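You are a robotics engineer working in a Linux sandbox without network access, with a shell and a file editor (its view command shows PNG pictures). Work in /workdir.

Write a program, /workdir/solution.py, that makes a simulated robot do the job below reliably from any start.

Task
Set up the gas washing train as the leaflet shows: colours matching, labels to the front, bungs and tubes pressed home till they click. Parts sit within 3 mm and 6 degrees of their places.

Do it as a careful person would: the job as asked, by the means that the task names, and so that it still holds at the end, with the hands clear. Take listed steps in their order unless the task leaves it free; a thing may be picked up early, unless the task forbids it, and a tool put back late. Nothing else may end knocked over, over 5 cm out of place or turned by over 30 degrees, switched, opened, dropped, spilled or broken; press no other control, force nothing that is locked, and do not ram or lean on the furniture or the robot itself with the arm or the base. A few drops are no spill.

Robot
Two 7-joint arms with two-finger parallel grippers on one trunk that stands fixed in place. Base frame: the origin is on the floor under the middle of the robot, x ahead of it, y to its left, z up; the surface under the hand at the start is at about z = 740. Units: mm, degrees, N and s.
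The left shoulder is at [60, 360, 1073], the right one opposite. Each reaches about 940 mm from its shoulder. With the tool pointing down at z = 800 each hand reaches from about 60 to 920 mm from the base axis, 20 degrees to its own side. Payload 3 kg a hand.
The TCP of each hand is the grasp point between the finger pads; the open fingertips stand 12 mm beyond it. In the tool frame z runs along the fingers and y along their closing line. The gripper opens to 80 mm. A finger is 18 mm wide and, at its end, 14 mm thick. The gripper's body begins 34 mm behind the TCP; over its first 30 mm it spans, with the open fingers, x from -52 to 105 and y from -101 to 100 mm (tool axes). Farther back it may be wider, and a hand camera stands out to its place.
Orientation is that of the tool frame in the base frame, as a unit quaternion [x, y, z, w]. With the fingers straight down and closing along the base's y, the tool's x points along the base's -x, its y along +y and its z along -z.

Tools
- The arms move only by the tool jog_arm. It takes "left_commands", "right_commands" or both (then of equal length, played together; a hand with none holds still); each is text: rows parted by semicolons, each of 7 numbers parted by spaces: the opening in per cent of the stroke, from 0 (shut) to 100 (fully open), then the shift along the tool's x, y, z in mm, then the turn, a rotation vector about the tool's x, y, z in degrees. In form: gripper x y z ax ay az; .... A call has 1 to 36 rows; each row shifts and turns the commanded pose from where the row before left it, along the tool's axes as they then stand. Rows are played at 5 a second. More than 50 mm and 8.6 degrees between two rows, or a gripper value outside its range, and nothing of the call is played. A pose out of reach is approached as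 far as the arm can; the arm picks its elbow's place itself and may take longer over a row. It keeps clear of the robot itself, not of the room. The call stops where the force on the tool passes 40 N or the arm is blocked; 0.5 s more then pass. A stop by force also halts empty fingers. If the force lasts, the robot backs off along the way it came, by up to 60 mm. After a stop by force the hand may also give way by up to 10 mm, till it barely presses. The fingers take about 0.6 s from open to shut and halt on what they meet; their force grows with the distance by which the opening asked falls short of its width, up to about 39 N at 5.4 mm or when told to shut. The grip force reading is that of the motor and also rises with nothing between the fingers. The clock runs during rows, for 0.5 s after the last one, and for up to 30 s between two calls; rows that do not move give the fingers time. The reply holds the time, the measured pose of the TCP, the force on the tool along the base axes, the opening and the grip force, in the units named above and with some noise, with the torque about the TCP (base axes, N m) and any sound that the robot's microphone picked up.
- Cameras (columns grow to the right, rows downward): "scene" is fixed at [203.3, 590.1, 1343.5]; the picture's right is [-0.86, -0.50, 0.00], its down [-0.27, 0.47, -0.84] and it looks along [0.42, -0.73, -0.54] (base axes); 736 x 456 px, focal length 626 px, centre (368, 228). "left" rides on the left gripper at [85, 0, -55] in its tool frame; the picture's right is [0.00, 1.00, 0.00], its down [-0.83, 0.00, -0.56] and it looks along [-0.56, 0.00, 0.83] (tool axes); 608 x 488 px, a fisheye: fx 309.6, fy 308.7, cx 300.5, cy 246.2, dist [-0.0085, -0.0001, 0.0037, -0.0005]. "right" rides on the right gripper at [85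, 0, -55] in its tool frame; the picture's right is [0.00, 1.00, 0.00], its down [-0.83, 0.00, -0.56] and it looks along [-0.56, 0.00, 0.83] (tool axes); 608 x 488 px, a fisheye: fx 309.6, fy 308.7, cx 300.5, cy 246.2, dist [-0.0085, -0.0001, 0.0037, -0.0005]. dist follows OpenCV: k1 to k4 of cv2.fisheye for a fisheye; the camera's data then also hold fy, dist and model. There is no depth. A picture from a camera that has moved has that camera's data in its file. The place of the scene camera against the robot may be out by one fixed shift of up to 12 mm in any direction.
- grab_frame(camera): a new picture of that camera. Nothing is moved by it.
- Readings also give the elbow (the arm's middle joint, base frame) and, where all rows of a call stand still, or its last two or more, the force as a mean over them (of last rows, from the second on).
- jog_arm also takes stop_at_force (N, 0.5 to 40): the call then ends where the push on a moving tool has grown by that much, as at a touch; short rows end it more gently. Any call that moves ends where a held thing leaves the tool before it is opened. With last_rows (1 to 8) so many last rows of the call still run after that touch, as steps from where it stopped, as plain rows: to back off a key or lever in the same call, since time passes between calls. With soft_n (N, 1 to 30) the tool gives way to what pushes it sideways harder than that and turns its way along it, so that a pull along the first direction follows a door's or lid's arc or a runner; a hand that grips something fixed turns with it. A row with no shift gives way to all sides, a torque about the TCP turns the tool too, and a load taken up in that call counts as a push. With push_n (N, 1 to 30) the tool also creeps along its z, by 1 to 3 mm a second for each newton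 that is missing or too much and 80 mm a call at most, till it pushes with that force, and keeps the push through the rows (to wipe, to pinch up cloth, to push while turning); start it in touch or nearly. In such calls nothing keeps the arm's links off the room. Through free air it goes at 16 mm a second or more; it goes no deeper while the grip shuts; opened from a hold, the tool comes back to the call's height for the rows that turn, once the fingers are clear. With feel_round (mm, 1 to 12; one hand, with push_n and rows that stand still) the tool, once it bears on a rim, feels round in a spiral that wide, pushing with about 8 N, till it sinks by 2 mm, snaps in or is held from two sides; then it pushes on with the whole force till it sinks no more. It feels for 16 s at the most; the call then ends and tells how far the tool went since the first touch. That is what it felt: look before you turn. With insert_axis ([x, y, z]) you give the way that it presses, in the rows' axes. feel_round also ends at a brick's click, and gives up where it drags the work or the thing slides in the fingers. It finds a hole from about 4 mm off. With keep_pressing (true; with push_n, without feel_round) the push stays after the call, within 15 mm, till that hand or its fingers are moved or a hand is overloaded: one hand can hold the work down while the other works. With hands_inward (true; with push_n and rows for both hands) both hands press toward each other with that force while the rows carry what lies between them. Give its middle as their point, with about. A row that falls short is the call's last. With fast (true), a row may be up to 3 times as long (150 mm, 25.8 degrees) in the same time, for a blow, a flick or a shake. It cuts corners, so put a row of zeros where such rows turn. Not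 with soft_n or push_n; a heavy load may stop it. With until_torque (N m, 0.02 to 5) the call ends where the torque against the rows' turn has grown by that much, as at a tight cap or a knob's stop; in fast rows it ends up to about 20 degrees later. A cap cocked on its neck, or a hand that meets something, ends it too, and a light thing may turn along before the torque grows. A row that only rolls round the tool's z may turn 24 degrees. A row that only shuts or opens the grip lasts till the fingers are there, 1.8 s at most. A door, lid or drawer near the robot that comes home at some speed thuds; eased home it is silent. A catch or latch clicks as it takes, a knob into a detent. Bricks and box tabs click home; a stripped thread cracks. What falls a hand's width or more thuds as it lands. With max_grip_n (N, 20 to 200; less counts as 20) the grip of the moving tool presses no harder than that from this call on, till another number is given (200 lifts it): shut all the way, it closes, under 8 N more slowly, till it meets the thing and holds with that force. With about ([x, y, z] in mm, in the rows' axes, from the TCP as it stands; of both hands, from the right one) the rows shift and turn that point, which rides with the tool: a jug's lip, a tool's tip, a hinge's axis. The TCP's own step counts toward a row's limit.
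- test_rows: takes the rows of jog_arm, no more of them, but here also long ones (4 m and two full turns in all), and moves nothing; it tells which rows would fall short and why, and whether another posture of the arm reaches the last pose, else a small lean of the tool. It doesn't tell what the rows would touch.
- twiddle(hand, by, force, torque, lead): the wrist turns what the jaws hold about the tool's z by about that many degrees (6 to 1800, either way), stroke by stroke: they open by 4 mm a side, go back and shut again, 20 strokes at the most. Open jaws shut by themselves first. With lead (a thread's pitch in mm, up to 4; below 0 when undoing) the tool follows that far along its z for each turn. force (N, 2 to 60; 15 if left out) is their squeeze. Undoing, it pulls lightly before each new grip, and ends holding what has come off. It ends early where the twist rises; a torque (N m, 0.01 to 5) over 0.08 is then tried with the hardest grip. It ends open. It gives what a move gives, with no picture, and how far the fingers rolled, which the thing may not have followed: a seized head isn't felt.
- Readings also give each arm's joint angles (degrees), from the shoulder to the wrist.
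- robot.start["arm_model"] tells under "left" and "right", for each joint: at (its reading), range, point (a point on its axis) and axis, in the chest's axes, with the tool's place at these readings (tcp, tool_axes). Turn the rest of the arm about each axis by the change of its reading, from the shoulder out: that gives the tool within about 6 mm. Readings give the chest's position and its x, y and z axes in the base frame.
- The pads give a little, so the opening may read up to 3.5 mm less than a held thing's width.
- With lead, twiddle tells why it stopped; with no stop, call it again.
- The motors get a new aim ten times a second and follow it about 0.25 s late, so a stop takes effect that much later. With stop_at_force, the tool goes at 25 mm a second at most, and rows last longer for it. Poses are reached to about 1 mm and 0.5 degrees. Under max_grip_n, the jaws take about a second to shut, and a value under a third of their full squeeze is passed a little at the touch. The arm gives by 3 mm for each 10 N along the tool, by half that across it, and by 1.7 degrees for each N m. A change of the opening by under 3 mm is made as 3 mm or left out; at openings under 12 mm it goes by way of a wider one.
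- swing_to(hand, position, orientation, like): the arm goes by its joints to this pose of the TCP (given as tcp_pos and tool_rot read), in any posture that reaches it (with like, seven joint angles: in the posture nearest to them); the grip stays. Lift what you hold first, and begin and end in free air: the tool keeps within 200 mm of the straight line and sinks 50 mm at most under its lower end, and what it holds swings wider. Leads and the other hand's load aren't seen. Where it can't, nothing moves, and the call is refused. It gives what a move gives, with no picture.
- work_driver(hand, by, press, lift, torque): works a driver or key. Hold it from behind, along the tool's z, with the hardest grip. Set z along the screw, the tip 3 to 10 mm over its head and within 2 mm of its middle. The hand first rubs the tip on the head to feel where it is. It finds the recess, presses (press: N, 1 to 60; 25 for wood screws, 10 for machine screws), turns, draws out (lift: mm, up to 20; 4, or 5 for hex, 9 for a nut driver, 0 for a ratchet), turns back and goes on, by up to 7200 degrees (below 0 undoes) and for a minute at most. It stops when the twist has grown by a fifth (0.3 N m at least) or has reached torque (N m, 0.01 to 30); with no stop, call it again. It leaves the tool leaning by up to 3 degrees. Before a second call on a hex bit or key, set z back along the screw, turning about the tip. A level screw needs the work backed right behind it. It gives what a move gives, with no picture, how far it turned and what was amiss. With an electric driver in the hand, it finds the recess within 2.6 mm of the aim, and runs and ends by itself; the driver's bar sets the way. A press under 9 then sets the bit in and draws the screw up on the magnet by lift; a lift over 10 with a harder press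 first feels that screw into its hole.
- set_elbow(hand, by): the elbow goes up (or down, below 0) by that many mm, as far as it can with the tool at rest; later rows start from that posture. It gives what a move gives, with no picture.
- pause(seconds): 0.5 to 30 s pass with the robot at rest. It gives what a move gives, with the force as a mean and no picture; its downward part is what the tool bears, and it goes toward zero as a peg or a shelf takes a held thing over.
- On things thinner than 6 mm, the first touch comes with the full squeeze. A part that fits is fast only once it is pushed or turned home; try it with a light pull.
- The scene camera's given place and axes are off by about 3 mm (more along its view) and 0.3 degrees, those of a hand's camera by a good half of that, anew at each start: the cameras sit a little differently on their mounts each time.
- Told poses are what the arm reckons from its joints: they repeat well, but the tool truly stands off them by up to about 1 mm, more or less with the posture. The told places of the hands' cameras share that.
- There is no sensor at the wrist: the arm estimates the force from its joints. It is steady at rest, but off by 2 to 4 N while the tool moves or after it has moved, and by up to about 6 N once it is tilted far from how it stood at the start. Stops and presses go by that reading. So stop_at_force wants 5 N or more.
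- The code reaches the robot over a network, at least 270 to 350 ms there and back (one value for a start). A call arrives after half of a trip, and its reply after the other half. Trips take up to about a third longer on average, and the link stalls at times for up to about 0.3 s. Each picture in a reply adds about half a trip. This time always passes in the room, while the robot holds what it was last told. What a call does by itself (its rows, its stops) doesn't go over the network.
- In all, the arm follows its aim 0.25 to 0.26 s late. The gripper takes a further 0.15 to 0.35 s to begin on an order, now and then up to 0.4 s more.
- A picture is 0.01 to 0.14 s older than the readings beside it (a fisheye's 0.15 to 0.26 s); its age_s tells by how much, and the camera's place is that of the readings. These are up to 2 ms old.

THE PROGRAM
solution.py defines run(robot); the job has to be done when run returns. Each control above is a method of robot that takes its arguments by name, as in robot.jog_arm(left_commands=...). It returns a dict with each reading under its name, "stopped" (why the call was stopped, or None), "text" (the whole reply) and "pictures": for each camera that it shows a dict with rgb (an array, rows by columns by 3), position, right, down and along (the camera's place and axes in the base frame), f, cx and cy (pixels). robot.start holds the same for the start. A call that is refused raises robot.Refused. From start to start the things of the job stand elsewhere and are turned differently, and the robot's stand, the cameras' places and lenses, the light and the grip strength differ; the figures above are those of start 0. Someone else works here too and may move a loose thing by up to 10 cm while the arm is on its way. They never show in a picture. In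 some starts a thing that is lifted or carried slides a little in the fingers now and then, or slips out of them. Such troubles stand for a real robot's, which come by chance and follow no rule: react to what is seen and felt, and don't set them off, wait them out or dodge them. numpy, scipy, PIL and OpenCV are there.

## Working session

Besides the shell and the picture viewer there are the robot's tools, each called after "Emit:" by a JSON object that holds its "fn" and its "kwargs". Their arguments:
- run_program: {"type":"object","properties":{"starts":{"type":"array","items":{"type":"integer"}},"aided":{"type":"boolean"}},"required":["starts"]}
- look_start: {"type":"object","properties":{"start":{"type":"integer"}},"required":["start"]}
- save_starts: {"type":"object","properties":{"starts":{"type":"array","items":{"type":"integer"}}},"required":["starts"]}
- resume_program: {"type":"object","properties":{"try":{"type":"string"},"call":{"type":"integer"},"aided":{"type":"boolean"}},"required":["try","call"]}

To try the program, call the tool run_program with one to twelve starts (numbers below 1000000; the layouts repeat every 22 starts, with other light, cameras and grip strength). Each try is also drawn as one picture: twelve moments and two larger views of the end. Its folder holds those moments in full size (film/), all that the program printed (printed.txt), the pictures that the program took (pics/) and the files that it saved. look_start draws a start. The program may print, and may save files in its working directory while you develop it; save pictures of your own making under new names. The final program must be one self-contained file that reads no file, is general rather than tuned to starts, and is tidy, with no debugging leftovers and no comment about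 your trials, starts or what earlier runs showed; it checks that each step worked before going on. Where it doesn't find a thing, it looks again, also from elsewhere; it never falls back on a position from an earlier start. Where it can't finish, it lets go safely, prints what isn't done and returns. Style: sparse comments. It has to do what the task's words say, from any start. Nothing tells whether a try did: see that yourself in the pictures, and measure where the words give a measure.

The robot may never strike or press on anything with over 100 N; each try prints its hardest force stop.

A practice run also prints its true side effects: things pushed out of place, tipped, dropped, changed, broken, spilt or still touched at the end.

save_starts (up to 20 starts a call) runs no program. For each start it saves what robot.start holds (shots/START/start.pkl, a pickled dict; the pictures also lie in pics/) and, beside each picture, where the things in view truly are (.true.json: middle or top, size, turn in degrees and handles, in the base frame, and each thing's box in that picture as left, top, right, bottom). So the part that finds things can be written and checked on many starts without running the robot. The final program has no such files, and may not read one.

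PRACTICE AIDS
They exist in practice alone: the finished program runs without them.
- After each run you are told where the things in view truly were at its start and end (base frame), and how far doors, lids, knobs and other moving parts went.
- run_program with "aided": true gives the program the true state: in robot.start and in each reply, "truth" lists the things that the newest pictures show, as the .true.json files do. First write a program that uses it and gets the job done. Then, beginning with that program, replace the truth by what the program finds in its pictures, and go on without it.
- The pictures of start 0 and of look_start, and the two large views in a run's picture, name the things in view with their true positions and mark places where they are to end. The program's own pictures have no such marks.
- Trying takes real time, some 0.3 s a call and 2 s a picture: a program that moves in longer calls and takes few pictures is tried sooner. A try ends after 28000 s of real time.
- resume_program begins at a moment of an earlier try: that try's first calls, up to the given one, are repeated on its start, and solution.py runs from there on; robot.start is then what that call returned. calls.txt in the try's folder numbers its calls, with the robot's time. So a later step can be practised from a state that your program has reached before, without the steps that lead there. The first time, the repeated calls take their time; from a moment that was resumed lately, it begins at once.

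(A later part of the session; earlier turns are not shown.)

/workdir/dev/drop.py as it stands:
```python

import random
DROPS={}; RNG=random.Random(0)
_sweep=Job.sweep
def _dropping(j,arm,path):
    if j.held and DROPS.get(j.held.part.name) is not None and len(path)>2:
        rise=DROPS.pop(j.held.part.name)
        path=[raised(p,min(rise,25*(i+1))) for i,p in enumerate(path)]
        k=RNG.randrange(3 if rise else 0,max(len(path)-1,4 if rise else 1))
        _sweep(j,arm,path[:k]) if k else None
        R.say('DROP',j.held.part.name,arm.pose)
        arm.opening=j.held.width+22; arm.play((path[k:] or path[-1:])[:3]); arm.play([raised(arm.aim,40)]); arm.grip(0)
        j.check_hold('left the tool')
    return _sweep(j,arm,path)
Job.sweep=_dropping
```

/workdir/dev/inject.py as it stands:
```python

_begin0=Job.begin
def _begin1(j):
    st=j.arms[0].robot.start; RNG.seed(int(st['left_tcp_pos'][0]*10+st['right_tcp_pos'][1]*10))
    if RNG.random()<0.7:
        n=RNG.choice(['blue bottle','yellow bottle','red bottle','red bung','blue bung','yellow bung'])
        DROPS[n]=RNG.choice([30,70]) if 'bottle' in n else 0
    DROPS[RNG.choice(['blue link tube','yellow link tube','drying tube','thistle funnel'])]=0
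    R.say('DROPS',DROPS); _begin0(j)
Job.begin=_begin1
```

Emit:
{"fn": "run_program", "kwargs": {"starts": [143,144,145,146,147,149,150,151]}}

```text
start 143: the program ran to its end; ended at 1137 s after 545 calls; force stops 0; side effects: none; picture: runs/030_start143/film.png
truly, at the start (base frame, mm): generator bottle middle [480.0, -98.0, 782.0], turned 25.0 degrees; wash bottle middle [513.0, 37.0, 782.0], turned -140.0 degrees; trap bottle middle [667.0, -63.0, 782.0], turned 3.0 degrees; red bung middle [726.0, 231.0, 753.0], turned -75.0 degrees; blue bung middle [683.0, -242.0, 753.0], turned 46.0 degrees; yellow bung middle [593.0, -215.0, 753.0], turned -119.0 degrees; blue link tube middle [756.0, 59.0, 805.0], turned -89.0 degrees; yellow link tube middle [759.0, -110.0, 805.0], turned -89.0 degrees; thistle funnel middle [672.0, 110.0, 749.0], turned -42.0 degrees; drying tube middle [755.0, 140.0, 848.0], turned -89.0 degrees; sodium ball middle [599.0, 450.0, 763.0], turned -90.0 degrees; chloride ball middle [661.0, 450.0, 772.0], turned -90.0 degrees; tubing rack middle [757.0, -5.0, 783.0], turned -89.0 degrees; chloride ball middle [599.0, 510.0, 772.0], turned -90.0 degrees
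truly, at the end (base frame, mm): generator bottle middle [585.0, 100.0, 788.0], turned -90.0 degrees; wash bottle middle [585.0, 11.0, 788.0], turned -90.0 degrees; trap bottle middle [586.0, -80.0, 788.0], turned -90.0 degrees; red bung middle [585.0, 100.0, 831.0], turned -90.0 degrees; blue bung middle [585.0, 11.0, 831.0], turned -91.0 degrees; yellow bung middle [586.0, -80.0, 831.0], turned -89.0 degrees; blue link tube middle [585.0, 50.0, 823.0], turned -89.0 degrees; yellow link tube middle [586.0, -40.0, 823.0], turned -90.0 degrees; thistle funnel middle [585.0, 100.0, 844.0], turned -14.0 degrees; drying tube middle [586.0, -91.0, 866.0], turned -179.0 degrees; sodium ball middle [599.0, 450.0, 763.0], turned -90.0 degrees; chloride ball middle [599.0, 510.0, 772.0], turned -90.0 degrees; chloride ball middle [661.0, 450.0, 772.0], turned -90.0 degrees; peg board middle [630.0, 510.0, 751.0], turned -90.0 degrees; sodium ball middle [599.0, 570.0, 763.0], turned -90.0 degrees; sodium ball middle [661.0, 510.0, 763.0], turned -90.0 degrees
the yellow bottle isn't where it was: looking again.
the yellow bung slipped out: looking again.

start 144: the program ran to its end; ended at 889 s after 418 calls; force stops 0; side effects: none; picture: runs/030_start144/film.png
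truly, at the start (base frame, mm): generator bottle middle [575.0, -290.0, 782.0], turned -108.0 degrees; wash bottle middle [438.0, 206.0, 782.0], turned 82.0 degrees; trap bottle middle [496.0, 32.0, 782.0], turned 52.0 degrees; red bung middle [626.0, 233.0, 753.0], turned -85.0 degrees; blue bung middle [730.0, -306.0, 753.0], turned 35.0 degrees; yellow bung middle [596.0, -203.0, 753.0], turned -156.0 degrees; blue link tube middle [768.0, 95.0, 805.0], turned -100.0 degrees; yellow link tube middle [737.0, -71.0, 805.0], turned -100.0 degrees; thistle funnel middle [724.0, 210.0, 749.0], turned -10.0 degrees; drying tube middle [782.0, 175.0, 848.0], turned -100.0 degrees; sodium ball middle [599.0, 450.0, 763.0], turned -90.0 degrees; chloride ball middle [661.0, 450.0, 772.0], turned -90.0 degrees; chloride ball middle [599.0, 510.0, 772.0], turned -90.0 degrees; tubing rack middle [756.0, 32.0, 783.0], turned -100.0 degrees; sodium ball middle [661.0, 510.0, 763.0], turned -90.0 degrees; peg board middle [630.0, 510.0, 751.0], turned -90.0 degrees
truly, at the end (base frame, mm): generator bottle middle [585.0, 100.0, 788.0], turned -90.0 degrees; wash bottle middle [586.0, 11.0, 788.0], turned -90.0 degrees; trap bottle middle [586.0, -79.0, 788.0], turned -90.0 degrees; red bung middle [585.0, 100.0, 831.0], turned -89.0 degrees; blue bung middle [586.0, 11.0, 831.0], turned -90.0 degrees; yellow bung middle [586.0, -79.0, 831.0], turned -90.0 degrees; blue link tube middle [585.0, 50.0, 823.0], turned -90.0 degrees; yellow link tube middle [586.0, -40.0, 823.0], turned -90.0 degrees; thistle funnel middle [585.0, 100.0, 844.0], turned -47.0 degrees; drying tube middle [586.0, -90.0, 866.0], turned -90.0 degrees; sodium ball middle [599.0, 450.0, 763.0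], turned -90.0 degrees; chloride ball middle [599.0, 510.0, 772.0], turned -90.0 degrees; chloride ball middle [661.0, 450.0, 772.0], turned -90.0 degrees; peg board middle [630.0, 510.0, 751.0], turned -90.0 degrees; sodium ball middle [599.0, 570.0, 763.0], turned -90.0 degrees; sodium ball middle [661.0, 510.0, 763.0], turned -90.0 degrees

start 145: the program ran to its end; ended at 831 s after 390 calls; force stops 0; side effects: none; picture: runs/030_start145/film.png
truly, at the start (base frame, mm): generator bottle middle [463.0, -67.0, 782.0], turned 109.0 degrees; wash bottle middle [536.0, 329.0, 782.0], turned 116.0 degrees; trap bottle middle [481.0, 57.0, 782.0], turned 54.0 degrees; red bung middle [713.0, 299.0, 753.0], turned 97.0 degrees; blue bung middle [541.0, -187.0, 753.0], turned -42.0 degrees; yellow bung middle [620.0, -196.0, 753.0], turned -173.0 degrees; blue link tube middle [679.0, 129.0, 805.0], turned -95.0 degrees; yellow link tube middle [664.0, -39.0, 805.0], turned -95.0 degrees; thistle funnel middle [755.0, -155.0, 749.0], turned 157.0 degrees; drying tube middle [686.0, 210.0, 848.0], turned -95.0 degrees; tubing rack middle [673.0, 65.0, 783.0], turned -95.0 degrees; leaflet middle [943.0, 142.0, 873.0], turned -79.0 degrees; chloride ball middle [661.0, 500.0, 772.0], turned -90.0 degrees; sodium ball middle [599.0, 500.0, 763.0], turned -90.0 degrees
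truly, at the end (base frame, mm): generator bottle middle [585.0, 151.0, 788.0], turned -90.0 degrees; wash bottle middle [585.0, 61.0, 788.0], turned -90.0 degrees; trap bottle middle [586.0, -29.0, 788.0], turned -90.0 degrees; red bung middle [585.0, 151.0, 831.0], turned -91.0 degrees; blue bung middle [585.0, 61.0, 831.0], turned -90.0 degrees; yellow bung middle [586.0, -29.0, 831.0], turned -89.0 degrees; blue link tube middle [586.0, 100.0, 823.0], turned -90.0 degrees; yellow link tube middle [585.0, 10.0, 823.0], turned -90.0 degrees; thistle funnel middle [585.0, 151.0, 844.0], turned -30.0 degrees; drying tube middle [586.0, -40.0, 866.0], turned -104.0 degrees; sodium ball middle [599.0, 500.0, 763.0], turned -90.0 degrees; chloride ball middle [599.0, 560.0, 772.0], turned -90.0 degrees; chloride ball middle [661.0, 500.0, 772.0], turned -90.0 degrees

start 146: the program ran to its end; ended at 923 s after 413 calls; force stops 0; side effects: none; picture: runs/030_start146/film.png
truly, at the start (base frame, mm): generator bottle middle [496.0, -20.0, 782.0], turned 0.0 degrees; wash bottle middle [437.0, 231.0, 782.0], turned 91.0 degrees; trap bottle middle [466.0, 127.0, 782.0], turned -118.0 degrees; red bung middle [554.0, 288.0, 753.0], turned -62.0 degrees; blue bung middle [561.0, -275.0, 753.0], turned 61.0 degrees; yellow bung middle [551.0, -127.0, 753.0], turned -120.0 degrees; blue link tube middle [748.0, 155.0, 805.0], turned -90.0 degrees; yellow link tube middle [747.0, -14.0, 805.0], turned -90.0 degrees; thistle funnel middle [723.0, -185.0, 749.0], turned -5.0 degrees; drying tube middle [748.0, 236.0, 848.0], turned -90.0 degrees; tubing rack middle [747.0, 91.0, 783.0], turned -90.0 degrees; leaflet middle [928.0, 84.0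, 873.0], turned -99.0 degrees; chloride ball middle [661.0, 500.0, 772.0], turned -90.0 degrees; sodium ball middle [599.0, 500.0, 763.0], turned -90.0 degrees; thumb nut middle [760.0, 496.0, 755.0], turned 90.0 degrees
truly, at the end (base frame, mm): generator bottle middle [585.0, 151.0, 788.0], turned -90.0 degrees; wash bottle middle [585.0, 61.0, 788.0], turned -90.0 degrees; trap bottle middle [586.0, -30.0, 788.0], turned -90.0 degrees; red bung middle [585.0, 151.0, 831.0], turned -91.0 degrees; blue bung middle [585.0, 61.0, 831.0], turned -90.0 degrees; yellow bung middle [586.0, -30.0, 831.0], turned -90.0 degrees; blue link tube middle [585.0, 100.0, 823.0], turned -90.0 degrees; yellow link tube middle [586.0, 10.0, 823.0], turned -90.0 degrees; thistle funnel middle [585.0, 151.0, 844.0], turned -59.0 degrees; drying tube middle [586.0, -41.0, 866.0], turned -90.0 degrees; sodium ball middle [599.0, 500.0, 763.0], turned -90.0 degrees; chloride ball middle [599.0, 560.0, 772.0], turned -90.0 degrees; chloride ball middle [661.0, 500.0, 772.0], turned -90.0 degrees

start 147: the program ran to its end; ended at 887 s after 419 calls; force stops 0; side effects: none; picture: runs/030_start147/film.png
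truly, at the start (base frame, mm): generator bottle middle [398.0, -197.0, 782.0], turned -121.0 degrees; wash bottle middle [680.0, 331.0, 782.0], turned -162.0 degrees; trap bottle middle [740.0, 257.0, 782.0], turned 97.0 degrees; red bung middle [609.0, 258.0, 753.0], turned -65.0 degrees; blue bung middle [609.0, -247.0, 753.0], turned -68.0 degrees; yellow bung middle [526.0, -174.0, 753.0], turned 32.0 degrees; blue link tube middle [735.0, 74.0, 805.0], turned -90.0 degrees; yellow link tube middle [735.0, -95.0, 805.0], turned -90.0 degrees; thistle funnel middle [732.0, -268.0, 750.0], turned -29.0 degrees; drying tube middle [735.0, 155.0, 848.0], turned -90.0 degrees; tubing rack middle [735.0, 10.0, 783.0], turned -90.0 degrees; chloride ball middle [661.0, 450.0, 772.0], turned -90.0 degrees; sodium ball middle [599.0, 450.0, 763.0], turned -90.0 degrees
truly, at the end (base frame, mm): generator bottle middle [585.0, 101.0, 788.0], turned -90.0 degrees; wash bottle middle [586.0, 10.0, 788.0], turned -90.0 degrees; trap bottle middle [585.0, -80.0, 788.0], turned -91.0 degrees; red bung middle [585.0, 101.0, 831.0], turned -91.0 degrees; blue bung middle [586.0, 10.0, 831.0], turned -90.0 degrees; yellow bung middle [585.0, -80.0, 831.0], turned -89.0 degrees; blue link tube middle [585.0, 50.0, 823.0], turned -90.0 degrees; yellow link tube middle [585.0, -40.0, 823.0], turned -90.0 degrees; thistle funnel middle [585.0, 101.0, 844.0], turned -39.0 degrees; drying tube middle [586.0, -91.0, 866.0], turned 150.0 degrees; sodium ball middle [599.0, 450.0, 763.0], turned -90.0 degrees; chloride ball middle [599.0, 510.0, 772.0], turned -90.0 degrees; chloride ball middle [661.0, 450.0, 772.0], turned -90.0 degrees; peg board middle [630.0, 510.0, 751.0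], turned -90.0 degrees; sodium ball middle [599.0, 570.0, 763.0], turned -90.0 degrees; sodium ball middle [661.0, 510.0, 763.0], turned -90.0 degrees

start 149: the program ran to its end; ended at 1047 s after 471 calls; force stops 0; side effects: none; picture: runs/030_start149/film.png
truly, at the start (base frame, mm): generator bottle middle [508.0, -17.0, 782.0], turned -12.0 degrees; wash bottle middle [684.0, 412.0, 782.0], turned 34.0 degrees; trap bottle middle [469.0, 150.0, 782.0], turned -107.0 degrees; red bung middle [615.0, 282.0, 753.0], turned -153.0 degrees; blue bung middle [748.0, -160.0, 753.0], turned -122.0 degrees; yellow bung middle [612.0, -134.0, 753.0], turned -111.0 degrees; blue link tube middle [785.0, 125.0, 805.0], turned -90.0 degrees; yellow link tube middle [785.0, -44.0, 805.0], turned -90.0 degrees; thistle funnel middle [859.0, 87.0, 752.0], turned -133.0 degrees; drying tube middle [785.0, 205.0, 848.0], turned -90.0 degrees; tubing rack middle [785.0, 60.0, 783.0], turned -90.0 degrees; sodium ball middle [649.0, 500.0, 763.0], turned -90.0 degrees; chloride ball middle [711.0, 500.0, 772.0], turned -90.0 degrees; chloride ball middle [649.0, 560.0, 772.0], turned -90.0 degrees; thumb nut middle [810.0, 496.0, 755.0], turned 90.0 degrees; sodium ball middle [711.0, 560.0, 763.0], turned -90.0 degrees
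truly, at the end (base frame, mm): generator bottle middle [636.0, 150.0, 788.0], turned -90.0 degrees; wash bottle middle [636.0, 60.0, 788.0], turned -90.0 degrees; trap bottle middle [635.0, -30.0, 788.0], turned -90.0 degrees; red bung middle [636.0, 150.0, 831.0], turned -89.0 degrees; blue bung middle [636.0, 60.0, 831.0], turned -90.0 degrees; yellow bung middle [635.0, -30.0, 831.0], turned -90.0 degrees; blue link tube middle [636.0, 99.0, 823.0], turned -90.0 degrees; yellow link tube middle [635.0, 9.0, 823.0], turned -90.0 degrees; thistle funnel middle [636.0, 150.0, 844.0], turned -14.0 degrees; drying tube middle [635.0, -41.0, 866.0], turned -121.0 degrees; sodium ball middle [649.0, 500.0, 763.0], turned -90.0 degrees; chloride ball middle [649.0, 560.0, 772.0], turned -90.0 degrees

start 150: the program ran to its end; ended at 804 s after 400 calls; force stops 0; side effects: none; picture: runs/030_start150/film.png
truly, at the start (base frame, mm): generator bottle middle [454.0, 34.0, 782.0], turned 77.0 degrees; wash bottle middle [676.0, 384.0, 782.0], turned -97.0 degrees; trap bottle middle [552.0, 288.0, 782.0], turned -83.0 degrees; red bung middle [623.0, 274.0, 753.0], turned -66.0 degrees; blue bung middle [764.0, -169.0, 753.0], turned -67.0 degrees; yellow bung middle [567.0, -186.0, 753.0], turned 160.0 degrees; blue link tube middle [757.0, 148.0, 805.0], turned -91.0 degrees; yellow link tube middle [754.0, -21.0, 805.0], turned -91.0 degrees; thistle funnel middle [589.0, 306.0, 750.0], turned 3.0 degrees; drying tube middle [759.0, 228.0, 848.0], turned -91.0 degrees; sodium ball middle [599.0, 500.0, 763.0], turned -90.0 degrees; chloride ball middle [661.0, 500.0, 772.0], turned -90.0 degrees; chloride ball middle [599.0,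 560.0, 772.0], turned -90.0 degrees; sodium ball middle [661.0, 560.0, 763.0], turned -90.0 degrees; peg board middle [630.0, 560.0, 751.0], turned -90.0 degrees; sodium ball middle [599.0, 620.0, 763.0], turned -90.0 degrees
truly, at the end (base frame, mm): generator bottle middle [585.0, 150.0, 788.0], turned -90.0 degrees; wash bottle middle [585.0, 60.0, 788.0], turned -89.0 degrees; trap bottle middle [586.0, -30.0, 788.0], turned -90.0 degrees; red bung middle [585.0, 150.0, 831.0], turned -89.0 degrees; blue bung middle [585.0, 60.0, 831.0], turned -90.0 degrees; yellow bung middle [586.0, -30.0, 831.0], turned -89.0 degrees; blue link tube middle [585.0, 100.0, 823.0], turned -90.0 degrees; yellow link tube middle [586.0, 10.0, 823.0], turned -90.0 degrees; thistle funnel middle [585.0, 150.0, 844.0], turned -58.0 degrees; drying tube middle [586.0, -41.0, 866.0], turned -120.0 degrees; sodium ball middle [599.0, 500.0, 763.0], turned -90.0 degrees; chloride ball middle [599.0, 560.0, 772.0], turned -90.0 degrees; chloride ball middle [661.0, 500.0, 772.0], turned -90.0 degrees

start 151: the program ran to its end; ended at 874 s after 413 calls; force stops 0; side effects: none; picture: runs/030_start151/film.png
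truly, at the start (base frame, mm): generator bottle middle [506.0, -388.0, 782.0], turned 110.0 degrees; wash bottle middle [762.0, 166.0, 782.0], turned -89.0 degrees; trap bottle middle [675.0, 38.0, 782.0], turned 78.0 degrees; red bung middle [676.0, 145.0, 753.0], turned -41.0 degrees; blue bung middle [635.0, -263.0, 753.0], turned 26.0 degrees; yellow bung middle [546.0, -216.0, 753.0], turned -36.0 degrees; blue link tube middle [763.0, -6.0, 805.0], turned -93.0 degrees; yellow link tube middle [756.0, -175.0, 805.0], turned -93.0 degrees; thistle funnel middle [428.0, -38.0, 749.0], turned 20.0 degrees; drying tube middle [767.0, 74.0, 848.0], turned -93.0 degrees; sodium ball middle [599.0, 400.0, 763.0], turned -90.0 degrees; tubing rack middle [760.0, -71.0, 783.0], turned -93.0 degrees; chloride ball middle [661.0, 400.0, 772.0], turned -90.0 degrees; chloride ball middle [599.0, 460.0, 772.0], turned -90.0 degrees
truly, at the end (base frame, mm): generator bottle middle [586.0, 50.0, 788.0], turned -90.0 degrees; wash bottle middle [586.0, -40.0, 788.0], turned -90.0 degrees; trap bottle middle [586.0, -130.0, 788.0], turned -90.0 degrees; red bung middle [586.0, 50.0, 831.0], turned -89.0 degrees; blue bung middle [586.0, -40.0, 831.0], turned -90.0 degrees; yellow bung middle [586.0, -130.0, 831.0], turned -90.0 degrees; blue link tube middle [586.0, 0.0, 823.0], turned -90.0 degrees; yellow link tube middle [586.0, -90.0, 823.0], turned -90.0 degrees; thistle funnel middle [586.0, 50.0, 844.0], turned -14.0 degrees; drying tube middle [586.0, -141.0, 866.0], turned -119.0 degrees; sodium ball middle [599.0, 400.0, 763.0], turned -90.0 degrees; chloride ball middle [599.0, 460.0, 772.0], turned -90.0 degrees; chloride ball middle [661.0, 400.0, 772.0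], turned -90.0 degrees; sodium ball middle [599.0, 520.0, 763.0], turned -90.0 degrees; peg board middle [630.0, 460.0, 751.0], turned -90.0 degrees; sodium ball middle [661.0, 460.0, 763.0], turned -90.0 degrees
```

```bash
cd /workdir; W=420 ./ov 029 030 | cut -c14-; cp -r src dev/src_030; ./build dev/hook.py dev/drop.py dev/inject.py
```

```text
26 |36 rbu> 0 |55 rbo 0 |77 bbo> 0 |98 bbo 0 |129 ybo 0 |153 rbu !161-it-was |197 rbu 11 1 PT |240 bbu 1 PT |278 ybu 1 PT |315 bli 29 1 PT |358 yli 1 1 PT |401 fun> -0 |422 fun !438-slipped-out |476 fun 2 PT |514 dry 2 PT

43 |36 rbo 14 0 |65 bbo> 0 |86 bbo 0 |112 ybo> !120-it-was |156 ybo> 0 |179 ybo 0 |203 rbu 1 PT |234 bbu 1 PT |270 ybu !284-slipped-out |321 ybu 1 PT |353 bli 26 1 PT |396 yli 1 1 PT |441 fun> 0 |463 fun 1 PT |499 dry 2 PT

44 |36 rbo -0 |60 bbo 14 -0 |92 ybo> 0 |108 ybo 0 |134 rbu 1 PT |166 bbu 1 PT |201 ybu 1 PT |236 bli 1 1 PT |278 yli 1 1 PT |318 fun> 0 |341 fun 2 PT |380 dry 1 PT

45 |36 rbo -0 |65 bbo 1 |92 ybo 0 |121 rbu 1 PT |160 bbu 1 PT |193 ybu 1 PT |226 bli 1 1 PT |272 yli 2 1 PT |312 fun 2 PT |353 dry 1 PT

46 |36 rbo 13 -0 |62 bbo> 0 |84 bbo 15 1 |115 ybo 0 |142 rbu 2 PT |175 bbu 1 PT |213 ybu 1 PT |249 bli 29 1 PT |292 yli 1 1 PT |333 fun 2 PT |373 dry 1 PT

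47 |36 rbo 0 |59 bbo 1 |86 ybo> -1 |101 ybo 14 0 |133 rbu 1 PT |164 bbu 1 PT |199 ybu 1 PT |232 bli 1 1 PT |277 yli 1 1 PT |319 fun> -0 |338 fun 2 PT |375 dry 2 PT

49 |36 dry> -0 |57 rbo 0 |82 bbo> 0 |107 bbo 0 |130 ybo 14 0 |159 rbu 1 PT |193 bbu 1 PT |229 ybu 11 1 PT |275 bli 1 1 PT |316 yli 1 1 PT |364 fun> |369 fun> -0 |391 fun 1 PT |429 dry 2 PT

50 |36 rbo -0 |63 bbo 14 0 |94 ybo 14 -0 |121 rbu 0 PT |151 bbu 1 PT |183 ybu 1 PT |218 bli 1 1 PT |259 yli 1 1 PT |303 fun> -0 |323 fun 2 PT |360 dry 1 PT

51 |36 rbo 14 -0 |68 bbo> 0 |90 bbo 0 |116 ybo> -0 |138 ybo 0 |163 rbu 1 PT |195 bbu 0 PT |231 ybu 1 PT |261 bli 1 1 PT |305 yli 1 1 PT |346 fun 2 PT |379 dry 1 PT

2371 solution.py
```

Emit:
{"fn": "run_program", "kwargs": {"starts": [84,86,87,88,91,93,94,105], "aided": true}}

```text
start 84: the program ran to its end; ended at 1754 s after 777 calls; force stops 0; side effects: none; picture: runs/031_start84/film.png
truly, at the start (base frame, mm): generator bottle middle [454.0, 34.0, 782.0], turned 77.0 degrees; wash bottle middle [676.0, 384.0, 782.0], turned -97.0 degrees; trap bottle middle [552.0, 288.0, 782.0], turned -83.0 degrees; red bung middle [623.0, 274.0, 753.0], turned -66.0 degrees; blue bung middle [764.0, -169.0, 753.0], turned -67.0 degrees; yellow bung middle [567.0, -186.0, 753.0], turned 160.0 degrees; blue link tube middle [757.0, 148.0, 805.0], turned -91.0 degrees; yellow link tube middle [754.0, -21.0, 805.0], turned -91.0 degrees; thistle funnel middle [587.0, 306.0, 750.0], turned 23.0 degrees; drying tube middle [759.0, 228.0, 848.0], turned -91.0 degrees; tubing rack middle [756.0, 83.0, 783.0], turned -91.0 degrees; leaflet middle [925.0, 101.0, 873.0], turned -88.0 degrees
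truly, at the end (base frame, mm): generator bottle middle [585.0, 150.0, 788.0], turned -91.0 degrees; wash bottle middle [586.0, 61.0, 788.0], turned -90.0 degrees; trap bottle middle [585.0, -30.0, 788.0], turned -91.0 degrees; red bung middle [585.0, 150.0, 831.0], turned -90.0 degrees; blue bung middle [586.0, 61.0, 831.0], turned -90.0 degrees; yellow bung middle [585.0, -30.0, 831.0], turned -90.0 degrees; blue link tube middle [585.0, 100.0, 823.0], turned -89.0 degrees; yellow link tube middle [585.0, 10.0, 823.0], turned -90.0 degrees; thistle funnel middle [585.0, 150.0, 844.0], turned -30.0 degrees; drying tube middle [585.0, -41.0, 866.0], turned -14.0 degrees; sodium ball middle [599.0, 500.0, 763.0], turned -90.0 degrees; chloride ball middle [599.0, 560.0, 772.0], turned -90.0 degrees; chloride ball middle [661.0, 500.0, 772.0], turned -90.0 degrees
the red bung slipped out: looking again.
the drying tube slipped out: looking again.
the drying tube slipped out: looking again.

start 86: the program ran to its end; ended at 2449 s after 1123 calls; force stops 0; side effects: none; picture: runs/031_start86/film.png
truly, at the start (base frame, mm): generator bottle middle [546.0, 5.0, 782.0], turned -78.0 degrees; wash bottle middle [767.0, 367.0, 782.0], turned -82.0 degrees; trap bottle middle [876.0, 212.0, 782.0], turned 19.0 degrees; red bung middle [625.0, 308.0, 753.0], turned -176.0 degrees; blue bung middle [695.0, -268.0, 753.0], turned 148.0 degrees; yellow bung middle [667.0, -176.0, 753.0], turned -113.0 degrees; blue link tube middle [785.0, 125.0, 805.0], turned -90.0 degrees; yellow link tube middle [785.0, -44.0, 805.0], turned -90.0 degrees; thistle funnel middle [753.0, -29.0, 752.0], turned 39.0 degrees; drying tube middle [785.0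, 205.0, 848.0], turned -90.0 degrees; sodium ball middle [649.0, 500.0, 763.0], turned -90.0 degrees; chloride ball middle [711.0, 500.0, 772.0], turned -90.0 degrees; tubing rack middle [785.0, 60.0, 783.0], turned -90.0 degrees; chloride ball middle [649.0, 560.0, 772.0], turned -90.0 degrees
truly, at the end (base frame, mm): generator bottle middle [635.0, 150.0, 788.0], turned -91.0 degrees; wash bottle middle [635.0, 60.0, 788.0], turned -90.0 degrees; trap bottle middle [636.0, -30.0, 788.0], turned -90.0 degrees; red bung middle [635.0, 150.0, 831.0], turned -90.0 degrees; blue bung middle [635.0, 60.0, 831.0], turned -90.0 degrees; yellow bung middle [636.0, -30.0, 831.0], turned -89.0 degrees; blue link tube middle [635.0, 100.0, 823.0], turned -90.0 degrees; yellow link tube middle [635.0, 10.0, 823.0], turned -90.0 degrees; thistle funnel middle [635.0, 150.0, 844.0], turned 0.0 degrees; drying tube middle [636.0, -41.0, 866.0], turned 67.0 degrees; sodium ball middle [649.0, 500.0, 763.0], turned -90.0 degrees; chloride ball middle [649.0, 560.0, 772.0], turned -90.0 degrees
the yellow bung slipped out: looking again.
the drying tube slipped out: looking again.
the fingers missed the drying tube: looking again.
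the drying tube isn't where it was: looking again.
the arm fell short: looking again.
the arm fell short: looking again.
the arm fell short: looking again.

start 87: the program ran to its end; ended at 1902 s after 855 calls; force stops 0; side effects: none; picture: runs/031_start87/film.png
truly, at the start (base frame, mm): generator bottle middle [561.0, 53.0, 782.0], turned 127.0 degrees; wash bottle middle [723.0, 353.0, 782.0], turned 10.0 degrees; trap bottle middle [577.0, 379.0, 782.0], turned 169.0 degrees; red bung middle [708.0, 280.0, 753.0], turned -79.0 degrees; blue bung middle [787.0, -226.0, 753.0], turned 25.0 degrees; yellow bung middle [620.0, -138.0, 753.0], turned 173.0 degrees; blue link tube middle [794.0, 142.0, 805.0], turned -90.0 degrees; yellow link tube middle [794.0, -27.0, 805.0], turned -90.0 degrees; thistle funnel middle [777.0, -315.0, 749.0], turned -61.0 degrees; drying tube middle [794.0, 222.0, 848.0], turned -90.0 degrees; sodium ball middle [649.0, 500.0, 763.0], turned -90.0 degrees; chloride ball middle [711.0, 500.0, 772.0], turned -90.0 degrees; chloride ball middle [649.0, 560.0, 772.0], turned -90.0 degrees; tubing rack middle [794.0, 77.0, 783.0], turned -90.0 degrees; peg board middle [680.0, 560.0, 751.0], turned -90.0 degrees; sodium ball middle [711.0, 560.0, 763.0], turned -90.0 degrees
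truly, at the end (base frame, mm): generator bottle middle [636.0, 150.0, 788.0], turned -90.0 degrees; wash bottle middle [635.0, 60.0, 788.0], turned -89.0 degrees; trap bottle middle [636.0, -30.0, 788.0], turned -90.0 degrees; red bung middle [636.0, 150.0, 831.0], turned -89.0 degrees; blue bung middle [635.0, 60.0, 831.0], turned -89.0 degrees; yellow bung middle [636.0, -30.0, 831.0], turned -89.0 degrees; blue link tube middle [636.0, 100.0, 823.0], turned -90.0 degrees; yellow link tube middle [636.0, 10.0, 823.0], turned -90.0 degrees; thistle funnel middle [636.0, 150.0, 844.0], turned -15.0 degrees; drying tube middle [636.0, -41.0, 866.0], turned -120.0 degrees; sodium ball middle [649.0, 500.0, 763.0], turned -90.0 degrees; chloride ball middle [649.0, 560.0, 772.0], turned -90.0 degrees
the red bung slid in the fingers: looking again.
the yellow bung slipped out: looking again.
the yellow link tube slipped out: looking again.
the yellow link tube slipped out: looking again.
the fingers missed the yellow link tube: looking again.

start 88: the program ran to its end; ended at 1473 s after 678 calls; force stops 1, the hardest at 40 N; side effects: none; picture: runs/031_start88/film.png
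truly, at the start (base frame, mm): generator bottle middle [520.0, -145.0, 782.0], turned -72.0 degrees; wash bottle middle [611.0, 217.0, 782.0], turned -13.0 degrees; trap bottle middle [497.0, -13.0, 782.0], turned -168.0 degrees; red bung middle [769.0, 159.0, 753.0], turned -75.0 degrees; blue bung middle [623.0, -328.0, 753.0], turned -177.0 degrees; yellow bung middle [741.0, -180.0, 753.0], turned -166.0 degrees; blue link tube middle [823.0, 4.0, 805.0], turned -92.0 degrees; yellow link tube middle [817.0, -165.0, 805.0], turned -92.0 degrees; thistle funnel middle [610.0, 106.0, 751.0], turned -161.0 degrees; drying tube middle [825.0, 84.0, 848.0], turned -92.0 degrees; tubing rack middle [820.0, -61.0, 783.0], turned -92.0 degrees; chloride ball middle [711.0, 400.0, 772.0], turned -90.0 degrees; sodium ball middle [649.0, 400.0, 763.0], turned -90.0 degrees; chloride ball middle [649.0, 460.0, 772.0], turned -90.0 degrees; thumb nut middle [810.0, 396.0, 755.0], turned 90.0 degrees
truly, at the end (base frame, mm): generator bottle middle [636.0, 50.0, 788.0], turned -90.0 degrees; wash bottle middle [636.0, -39.0, 788.0], turned -90.0 degrees; trap bottle middle [635.0, -129.0, 788.0], turned -91.0 degrees; red bung middle [636.0, 50.0, 831.0], turned -90.0 degrees; blue bung middle [636.0, -39.0, 831.0], turned -89.0 degrees; yellow bung middle [635.0, -129.0, 831.0], turned -91.0 degrees; blue link tube middle [636.0, 0.0, 823.0], turned -90.0 degrees; yellow link tube middle [636.0, -90.0, 823.0], turned -91.0 degrees; thistle funnel middle [636.0, 50.0, 844.0], turned -140.0 degrees; drying tube middle [635.0, -140.0, 866.0], turned -120.0 degrees; sodium ball middle [649.0, 400.0, 763.0], turned -90.0 degrees; chloride ball middle [649.0, 460.0,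 772.0], turned -90.0 degrees; chloride ball middle [711.0, 400.0, 772.0], turned -90.0 degrees; sodium ball middle [649.0, 520.0, 763.0], turned -90.0 degrees; peg board middle [680.0, 460.0, 751.0], turned -90.0 degrees; sodium ball middle [711.0, 460.0, 763.0], turned -90.0 degrees
the yellow bottle isn't where it was: looking again.
the red bung slipped out: looking again.
the blue link tube slipped out: looking again.
the thistle funnel slipped out: looking again.

start 91: the program ran to its end; ended at 1420 s after 597 calls; force stops 0; side effects: none; picture: runs/031_start91/film.png
truly, at the start (base frame, mm): generator bottle middle [802.0, -155.0, 782.0], turned -66.0 degrees; wash bottle middle [709.0, 351.0, 782.0], turned -75.0 degrees; trap bottle middle [510.0, 96.0, 782.0], turned -46.0 degrees; red bung middle [664.0, 267.0, 753.0], turned -64.0 degrees; blue bung middle [601.0, -263.0, 753.0], turned 68.0 degrees; yellow bung middle [642.0, -152.0, 753.0], turned -58.0 degrees; blue link tube middle [807.0, 197.0, 805.0], turned -88.0 degrees; yellow link tube middle [814.0, 28.0, 805.0], turned -88.0 degrees; thistle funnel middle [563.0, -64.0, 749.0], turned 0.0 degrees; drying tube middle [803.0, 277.0, 848.0], turned -88.0 degrees; tubing rack middle [810.0, 133.0, 783.0], turned -88.0 degrees; sodium ball middle [649.0, 500.0, 763.0], turned -90.0 degrees; leaflet middle [967.0, 87.0, 873.0], turned -91.0 degrees; chloride ball middle [711.0, 500.0, 772.0], turned -90.0 degrees
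truly, at the end (base frame, mm): generator bottle middle [635.0, 151.0, 788.0], turned -90.0 degrees; wash bottle middle [758.0, 138.0, 769.0], turned -111.0 degrees; trap bottle middle [635.0, -30.0, 788.0], turned -89.0 degrees; red bung middle [635.0, 151.0, 831.0], turned -90.0 degrees; blue bung middle [601.0, -263.0, 753.0], turned 68.0 degrees; yellow bung middle [635.0, -30.0, 831.0], turned -90.0 degrees; blue link tube middle [810.0, 197.0, 805.0], turned -87.0 degrees; yellow link tube middle [818.0, 28.0, 805.0], turned -87.0 degrees; thistle funnel middle [635.0, 151.0, 844.0], turned 0.0 degrees; drying tube middle [635.0, -41.0, 866.0], turned -120.0 degrees; sodium ball middle [649.0, 500.0, 763.0], turned -90.0 degrees; chloride ball middle [649.0, 560.0, 772.0], turned -90.0 degrees
the blue bottle slipped out: looking again.
the fingers missed the blue bottle: looking again.
the fingers missed the blue bottle: looking again.
the fingers missed the blue bottle: looking again.
the fingers missed the blue bottle: looking again.
no clear way: looking again.
The blue bottle isn't in place.
The blue bung isn't in place.
The blue link tube isn't in place.
The yellow link tube isn't in place.

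start 93: the program ran to its end; ended at 3558 s after 1624 calls; force stops 0; side effects: none; picture: runs/031_start93/film.png
truly, at the start (base frame, mm): generator bottle middle [846.0, -272.0, 782.0], turned 155.0 degrees; wash bottle middle [541.0, 144.0, 782.0], turned -171.0 degrees; trap bottle middle [594.0, -69.0, 782.0], turned -14.0 degrees; red bung middle [646.0, 201.0, 753.0], turned -142.0 degrees; blue bung middle [609.0, -255.0, 753.0], turned -169.0 degrees; yellow bung middle [765.0, -148.0, 753.0], turned 60.0 degrees; blue link tube middle [868.0, 91.0, 805.0], turned -79.0 degrees; yellow link tube middle [901.0, -74.0, 805.0], turned -79.0 degrees; thistle funnel middle [732.0, 151.0, 749.0], turned 38.0 degrees; drying tube middle [852.0, 170.0, 848.0], turned -79.0 degrees
truly, at the end (base frame, mm): generator bottle middle [686.0, 99.0, 788.0], turned -90.0 degrees; wash bottle middle [686.0, 9.0, 788.0], turned -90.0 degrees; trap bottle middle [581.0, -96.0, 765.0], turned -91.0 degrees; red bung middle [686.0, 99.0, 831.0], turned -89.0 degrees; blue bung middle [686.0, 9.0, 831.0], turned -91.0 degrees; yellow bung middle [765.0, -148.0, 753.0], turned 60.0 degrees; blue link tube middle [460.0, -149.0, 745.0], turned -42.0 degrees; yellow link tube middle [901.0, -74.0, 805.0], turned -79.0 degrees; thistle funnel middle [686.0, 99.0, 844.0], turned 31.0 degrees; drying tube middle [853.0, 171.0, 848.0], turned -79.0 degrees; sodium ball middle [699.0, 450.0, 763.0], turned -90.0 degrees; chloride ball middle [699.0, 510.0, 772.0], turned -90.0 degrees
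the yellow bottle slipped out: looking again.
the yellow bottle isn't where it was: looking again.
the yellow bottle isn't where it was: looking again.
the yellow bottle isn't where it was: looking again.
the yellow bottle isn't where it was: looking again.
the yellow bottle isn't where it was: looking again.
the yellow bottle isn't where it was: looking again.
the yellow bottle isn't where it was: looking again.
the yellow bottle isn't where it was: looking again.
the yellow bottle isn't where it was: looking again.
the blue bung isn't where it was: looking again.
the blue link tube slipped out: looking again.
the blue link tube doesn't go in: looking again.
the hand met something at the blue link tube: looking again.
the hand met something over the blue link tube: looking again.
the hand met something over the blue link tube: looking again.
the hand met something at the blue link tube: looking again.
the hand met something over the blue link tube: looking again.
the hand met something at the blue link tube: looking again.
the hand met something over the blue link tube: looking again.
the hand met something over the blue link tube: looking again.
the hand met something over the blue link tube: looking again.
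The yellow bottle isn't in place.
The yellow bung isn't in place.
The blue link tube isn't in place.
The yellow link tube isn't in place.
The drying tube isn't in place.

start 94: the program ran to its end; ended at 1914 s after 855 calls; force stops 0; side effects: none; picture: runs/031_start94/film.png
truly, at the start (base frame, mm): generator bottle middle [521.0, -24.0, 782.0], turned -44.0 degrees; wash bottle middle [813.0, 269.0, 782.0], turned 31.0 degrees; trap bottle middle [583.0, 321.0, 782.0], turned -3.0 degrees; red bung middle [677.0, 242.0, 753.0], turned -37.0 degrees; blue bung middle [586.0, -264.0, 753.0], turned 65.0 degrees; yellow bung middle [596.0, -138.0, 753.0], turned -112.0 degrees; blue link tube middle [845.0, 105.0, 805.0], turned -101.0 degrees; yellow link tube middle [814.0, -61.0, 805.0], turned -101.0 degrees; thistle funnel middle [690.0, 142.0, 764.0], turned 32.0 degrees; drying tube middle [860.0, 184.0, 848.0], turned -101.0 degrees; sodium ball middle [649.0, 500.0, 763.0], turned -90.0 degrees; chloride ball middle [711.0, 500.0, 772.0], turned -90.0 degrees; chloride ball middle [649.0, 560.0, 772.0], turned -90.0 degrees
truly, at the end (base frame, mm): generator bottle middle [635.0, 150.0, 788.0], turned -91.0 degrees; wash bottle middle [635.0, 60.0, 788.0], turned -90.0 degrees; trap bottle middle [636.0, -30.0, 788.0], turned -90.0 degrees; red bung middle [635.0, 150.0, 831.0], turned -90.0 degrees; blue bung middle [635.0, 60.0, 831.0], turned -89.0 degrees; yellow bung middle [636.0, -30.0, 831.0], turned -89.0 degrees; blue link tube middle [635.0, 100.0, 823.0], turned -90.0 degrees; yellow link tube middle [636.0, 10.0, 823.0], turned -90.0 degrees; thistle funnel middle [635.0, 150.0, 844.0], turned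 -164.0 degrees; drying tube middle [636.0, -41.0, 866.0], turned 60.0 degrees; sodium ball middle [649.0, 500.0, 763.0], turned -90.0 degrees; chloride ball middle [649.0, 560.0, 772.0], turned -90.0 degrees
the yellow link tube slipped out: looking again.

start 105: the program ran to its end; ended at 1320 s after 610 calls; force stops 0; side effects: none; picture: runs/031_start105/film.png
truly, at the start (base frame, mm): generator bottle middle [508.0, -17.0, 782.0], turned -12.0 degrees; wash bottle middle [684.0, 412.0, 782.0], turned 34.0 degrees; trap bottle middle [469.0, 149.0, 782.0], turned -107.0 degrees; red bung middle [616.0, 282.0, 753.0], turned -153.0 degrees; blue bung middle [748.0, -160.0, 753.0], turned -122.0 degrees; yellow bung middle [612.0, -134.0, 753.0], turned -111.0 degrees; blue link tube middle [785.0, 125.0, 805.0], turned -90.0 degrees; yellow link tube middle [785.0, -44.0, 805.0], turned -90.0 degrees; thistle funnel middle [859.0, 87.0, 752.0], turned -133.0 degrees; drying tube middle [785.0, 205.0, 848.0], turned -90.0 degrees; tubing rack middle [785.0, 60.0, 783.0], turned -90.0 degrees
truly, at the end (base frame, mm): generator bottle middle [635.0, 150.0, 788.0], turned -90.0 degrees; wash bottle middle [635.0, 60.0, 788.0], turned -91.0 degrees; trap bottle middle [636.0, -30.0, 788.0], turned -90.0 degrees; red bung middle [635.0, 150.0, 831.0], turned -91.0 degrees; blue bung middle [635.0, 60.0, 831.0], turned -91.0 degrees; yellow bung middle [636.0, -30.0, 831.0], turned -90.0 degrees; blue link tube middle [635.0, 100.0, 823.0], turned -90.0 degrees; yellow link tube middle [635.0, 9.0, 823.0], turned -90.0 degrees; thistle funnel middle [635.0, 150.0, 844.0], turned 15.0 degrees; drying tube middle [636.0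, -41.0, 866.0], turned -137.0 degrees; sodium ball middle [649.0, 500.0, 763.0], turned -90.0 degrees; chloride ball middle [649.0, 560.0, 772.0], turned -90.0 degrees
the red bottle slid in the fingers: looking again.
the thistle funnel slipped out: looking again.
```

```bash
cd /workdir; W=900 ./ov 031_start93 031_start91 031_start86 | cut -c12-; grep -E "^#[0-9]+ (DROP|likeliest|locate|=== MOVE|refit).*(yellow bottle)" runs/031_start93/log.txt | cut -c1-200 | sed -n 4,12p
```

```text
t93 |0 DROPS> |36 fun> 0 |53 rbo |58 rbo> 0 |80 rbo 0 |105 bbo 1 |132 ybo DROP !150-slipped-out |188 ybo> !192-it-was |227 ybo> !231-it-was |268 ybo> !272-it-was |309 ybo> !313-it-was |350 ybo> !354-it-was |389 ybo> !393-it-was |430 ybo> !434-it-was |470 ybo> !474-it-was |511 ybo> !515-it-was |552 rbu 1 PT |585 bbu !594-it-was |631 bbu 1 PT |667 bli DROP !684-slipped-out |721 bli 1 34 |795 bli 76 78 78 75 77 75 78 78 79 79 !913-go-in !914-clear-way |1052 fun 2 PT |1125 bli> 27 |1183 bli !1193-the-bli |1229 bli !1237-the-bli |1275 bli !1283-the-bli |1319 bli !1329-the-bli |1400 bli !1407-the-bli |1443 bli !1453-the-bli |1490 bli !1498-the-bli |1534 bli !1542-the-bli |1580 bli !1588-the-bli

t91 |0 DROPS> |36 rbo 0 |60 bbo DROP !78-slipped-out |115 bbo> |119 bbo> !125-the-bbo |162 bbo> |166 bbo> !172-the-bbo |209 bbo> |213 bbo> !219-the-bbo |256 bbo> |260 bbo> !266-the-bbo |302 bbo> !302-clear-way |369 ybo 0 |392 rbu 1 PT |424 ybu 1 PT |455 fun 2 PT |494 dry 1 PT

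t86 |0 DROPS> |36 rbo 0 |59 bbo -0 |84 ybo> -0 |109 ybo 0 |133 rbu 1 PT |165 bbu 11 1 PT |215 ybu DROP !231-slipped-out |268 ybu> 0 |323 ybu> -2 |380 ybu 1 PT |414 bli 2 2 PT |459 yli 2 2 PT |540 fun> -1 |599 fun 2 PT |639 dry DROP !656-slipped-out |728 tubing> |778 dry> !788-the-dry |825 dry> !833-it-was |870 dry> 8 |935 dry 31 31 31 31 2 PT |998 tubing> !1003-fell-short |1041 tubing> !1045-fell-short |1082 tubing> !1086-fell-short

#142 refit yellow bottle 3 [594.9 -68.8 740.0 y-14.6 l0.0] 0.61 0.71 T[594, -69, 782] y-14 l0
#146 DROP yellow bottle [630.7 -65.5 900.0 y-134.6 l179.7]
#188 likeliest yellow bottle [35, 48] [612.8 -95.0 765.0 y-179.1 l90.0] 0.41 usual [672.0 478.0 740.0 y60.0 l0.0] T[573, -96, 765] y-91 l90
#188 === MOVE yellow bottle left aside 7.13 tool [672.0 478.0 820.0 y130.0 l180.0] to [506.0 150.0 820.0 y-170.0 l180.0] cpu138
#192 refit yellow bottle 2 [674.3 480.1 740.0 y60.0 l0.0] 0.13 0.13 T[573, -96, 765] y-91 l90
#227 likeliest yellow bottle [51, 64] [690.2 498.1 765.0 y-90.7 l90.0] 0.14 usual [672.0 478.0 740.0 y60.0 l0.0] T[573, -96, 765] y-91 l90
#227 === MOVE yellow bottle left aside 7.13 tool [672.0 478.0 820.0 y100.0 l180.0] to [506.0 150.0 820.0 y-170.0 l180.0] cpu179
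#231 refit yellow bottle 2 [673.9 472.9 740.0 y60.0 l0.0] 0.07 0.03 T[573, -96, 765] y-91 l90
#268 likeliest yellow bottle [67, 80] [740.6 492.3 765.0 y-89.8 l90.0] 0.17 usual [672.0 478.0 740.0 y60.0 l0.0] T[573, -96, 765] y-91 l90
```

```bash
cd /workdir; grep -E "^#[0-9]+ (DROP|likeliest|locate|=== MOVE|refit).*(blue bottle)" runs/031_start91/log.txt | cut -c1-200 | sed -n 4,16p
```

```text
#69 refit blue bottle 3 [709.5 351.7 740.0 y-75.0 l0.0] 0.71 0.66 T[709, 351, 782] y-75 l0
#74 DROP blue bottle [700.7 189.0 860.3 y-173.9 l179.9]
#115 likeliest blue bottle [23, 36] [796.2 121.8 765.0 y157.1 l90.0] 1.02 usual None T[758, 140, 769] y-114 l85
#115 === MOVE blue bottle left aside 17.48 tool [722.5 152.9 765.0 y157.1 l173.0] to [390.0 -100.7 765.0 y120.0 l173.0] cpu179
#119 locate blue bottle 2 [796.2 121.8 765.0 y157.1 l90.0] [796.0 123.3 765.0 y156.6 l90.0] T[758, 140, 769] y-114 l85
#119 === MOVE blue bottle left aside 17.04 tool [722.6 155.2 765.0 y156.6 l180.0] to [499.3 -130.0 765.0 y30.0 l180.0] cpu188
#123 locate blue bottle 3 [796.0 123.3 765.0 y156.6 l90.0] [796.3 124.0 765.0 y157.0 l90.0] T[758, 140, 769] y-114 l85
#162 likeliest blue bottle [40, 53] [796.7 123.1 765.0 y159.1 l90.0] 1.02 usual None T[758, 139, 769] y-113 l85
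#162 === MOVE blue bottle left aside 20.24 tool [722.0 151.6 765.0 y151.6 l180.0] to [499.3 -130.0 765.0 y22.5 l180.0] cpu218
#166 locate blue bottle 2 [796.7 123.1 765.0 y159.1 l90.0] [796.7 120.8 765.0 y156.1 l90.0] T[758, 139, 769] y-113 l85
#166 === MOVE blue bottle left aside 20.92 tool [723.6 153.2 765.0 y162.7 l169.4] to [470.0 -100.7 765.0 y66.5 l169.4] cpu227
#170 locate blue bottle 3 [796.7 120.8 765.0 y156.1 l90.0] [797.3 118.8 765.0 y154.2 l90.0] T[758, 139, 769] y-113 l85
#209 likeliest blue bottle [57, 70] [797.2 123.9 765.0 y160.1 l90.0] 1.02 usual None T[758, 140, 769] y-113 l85
```

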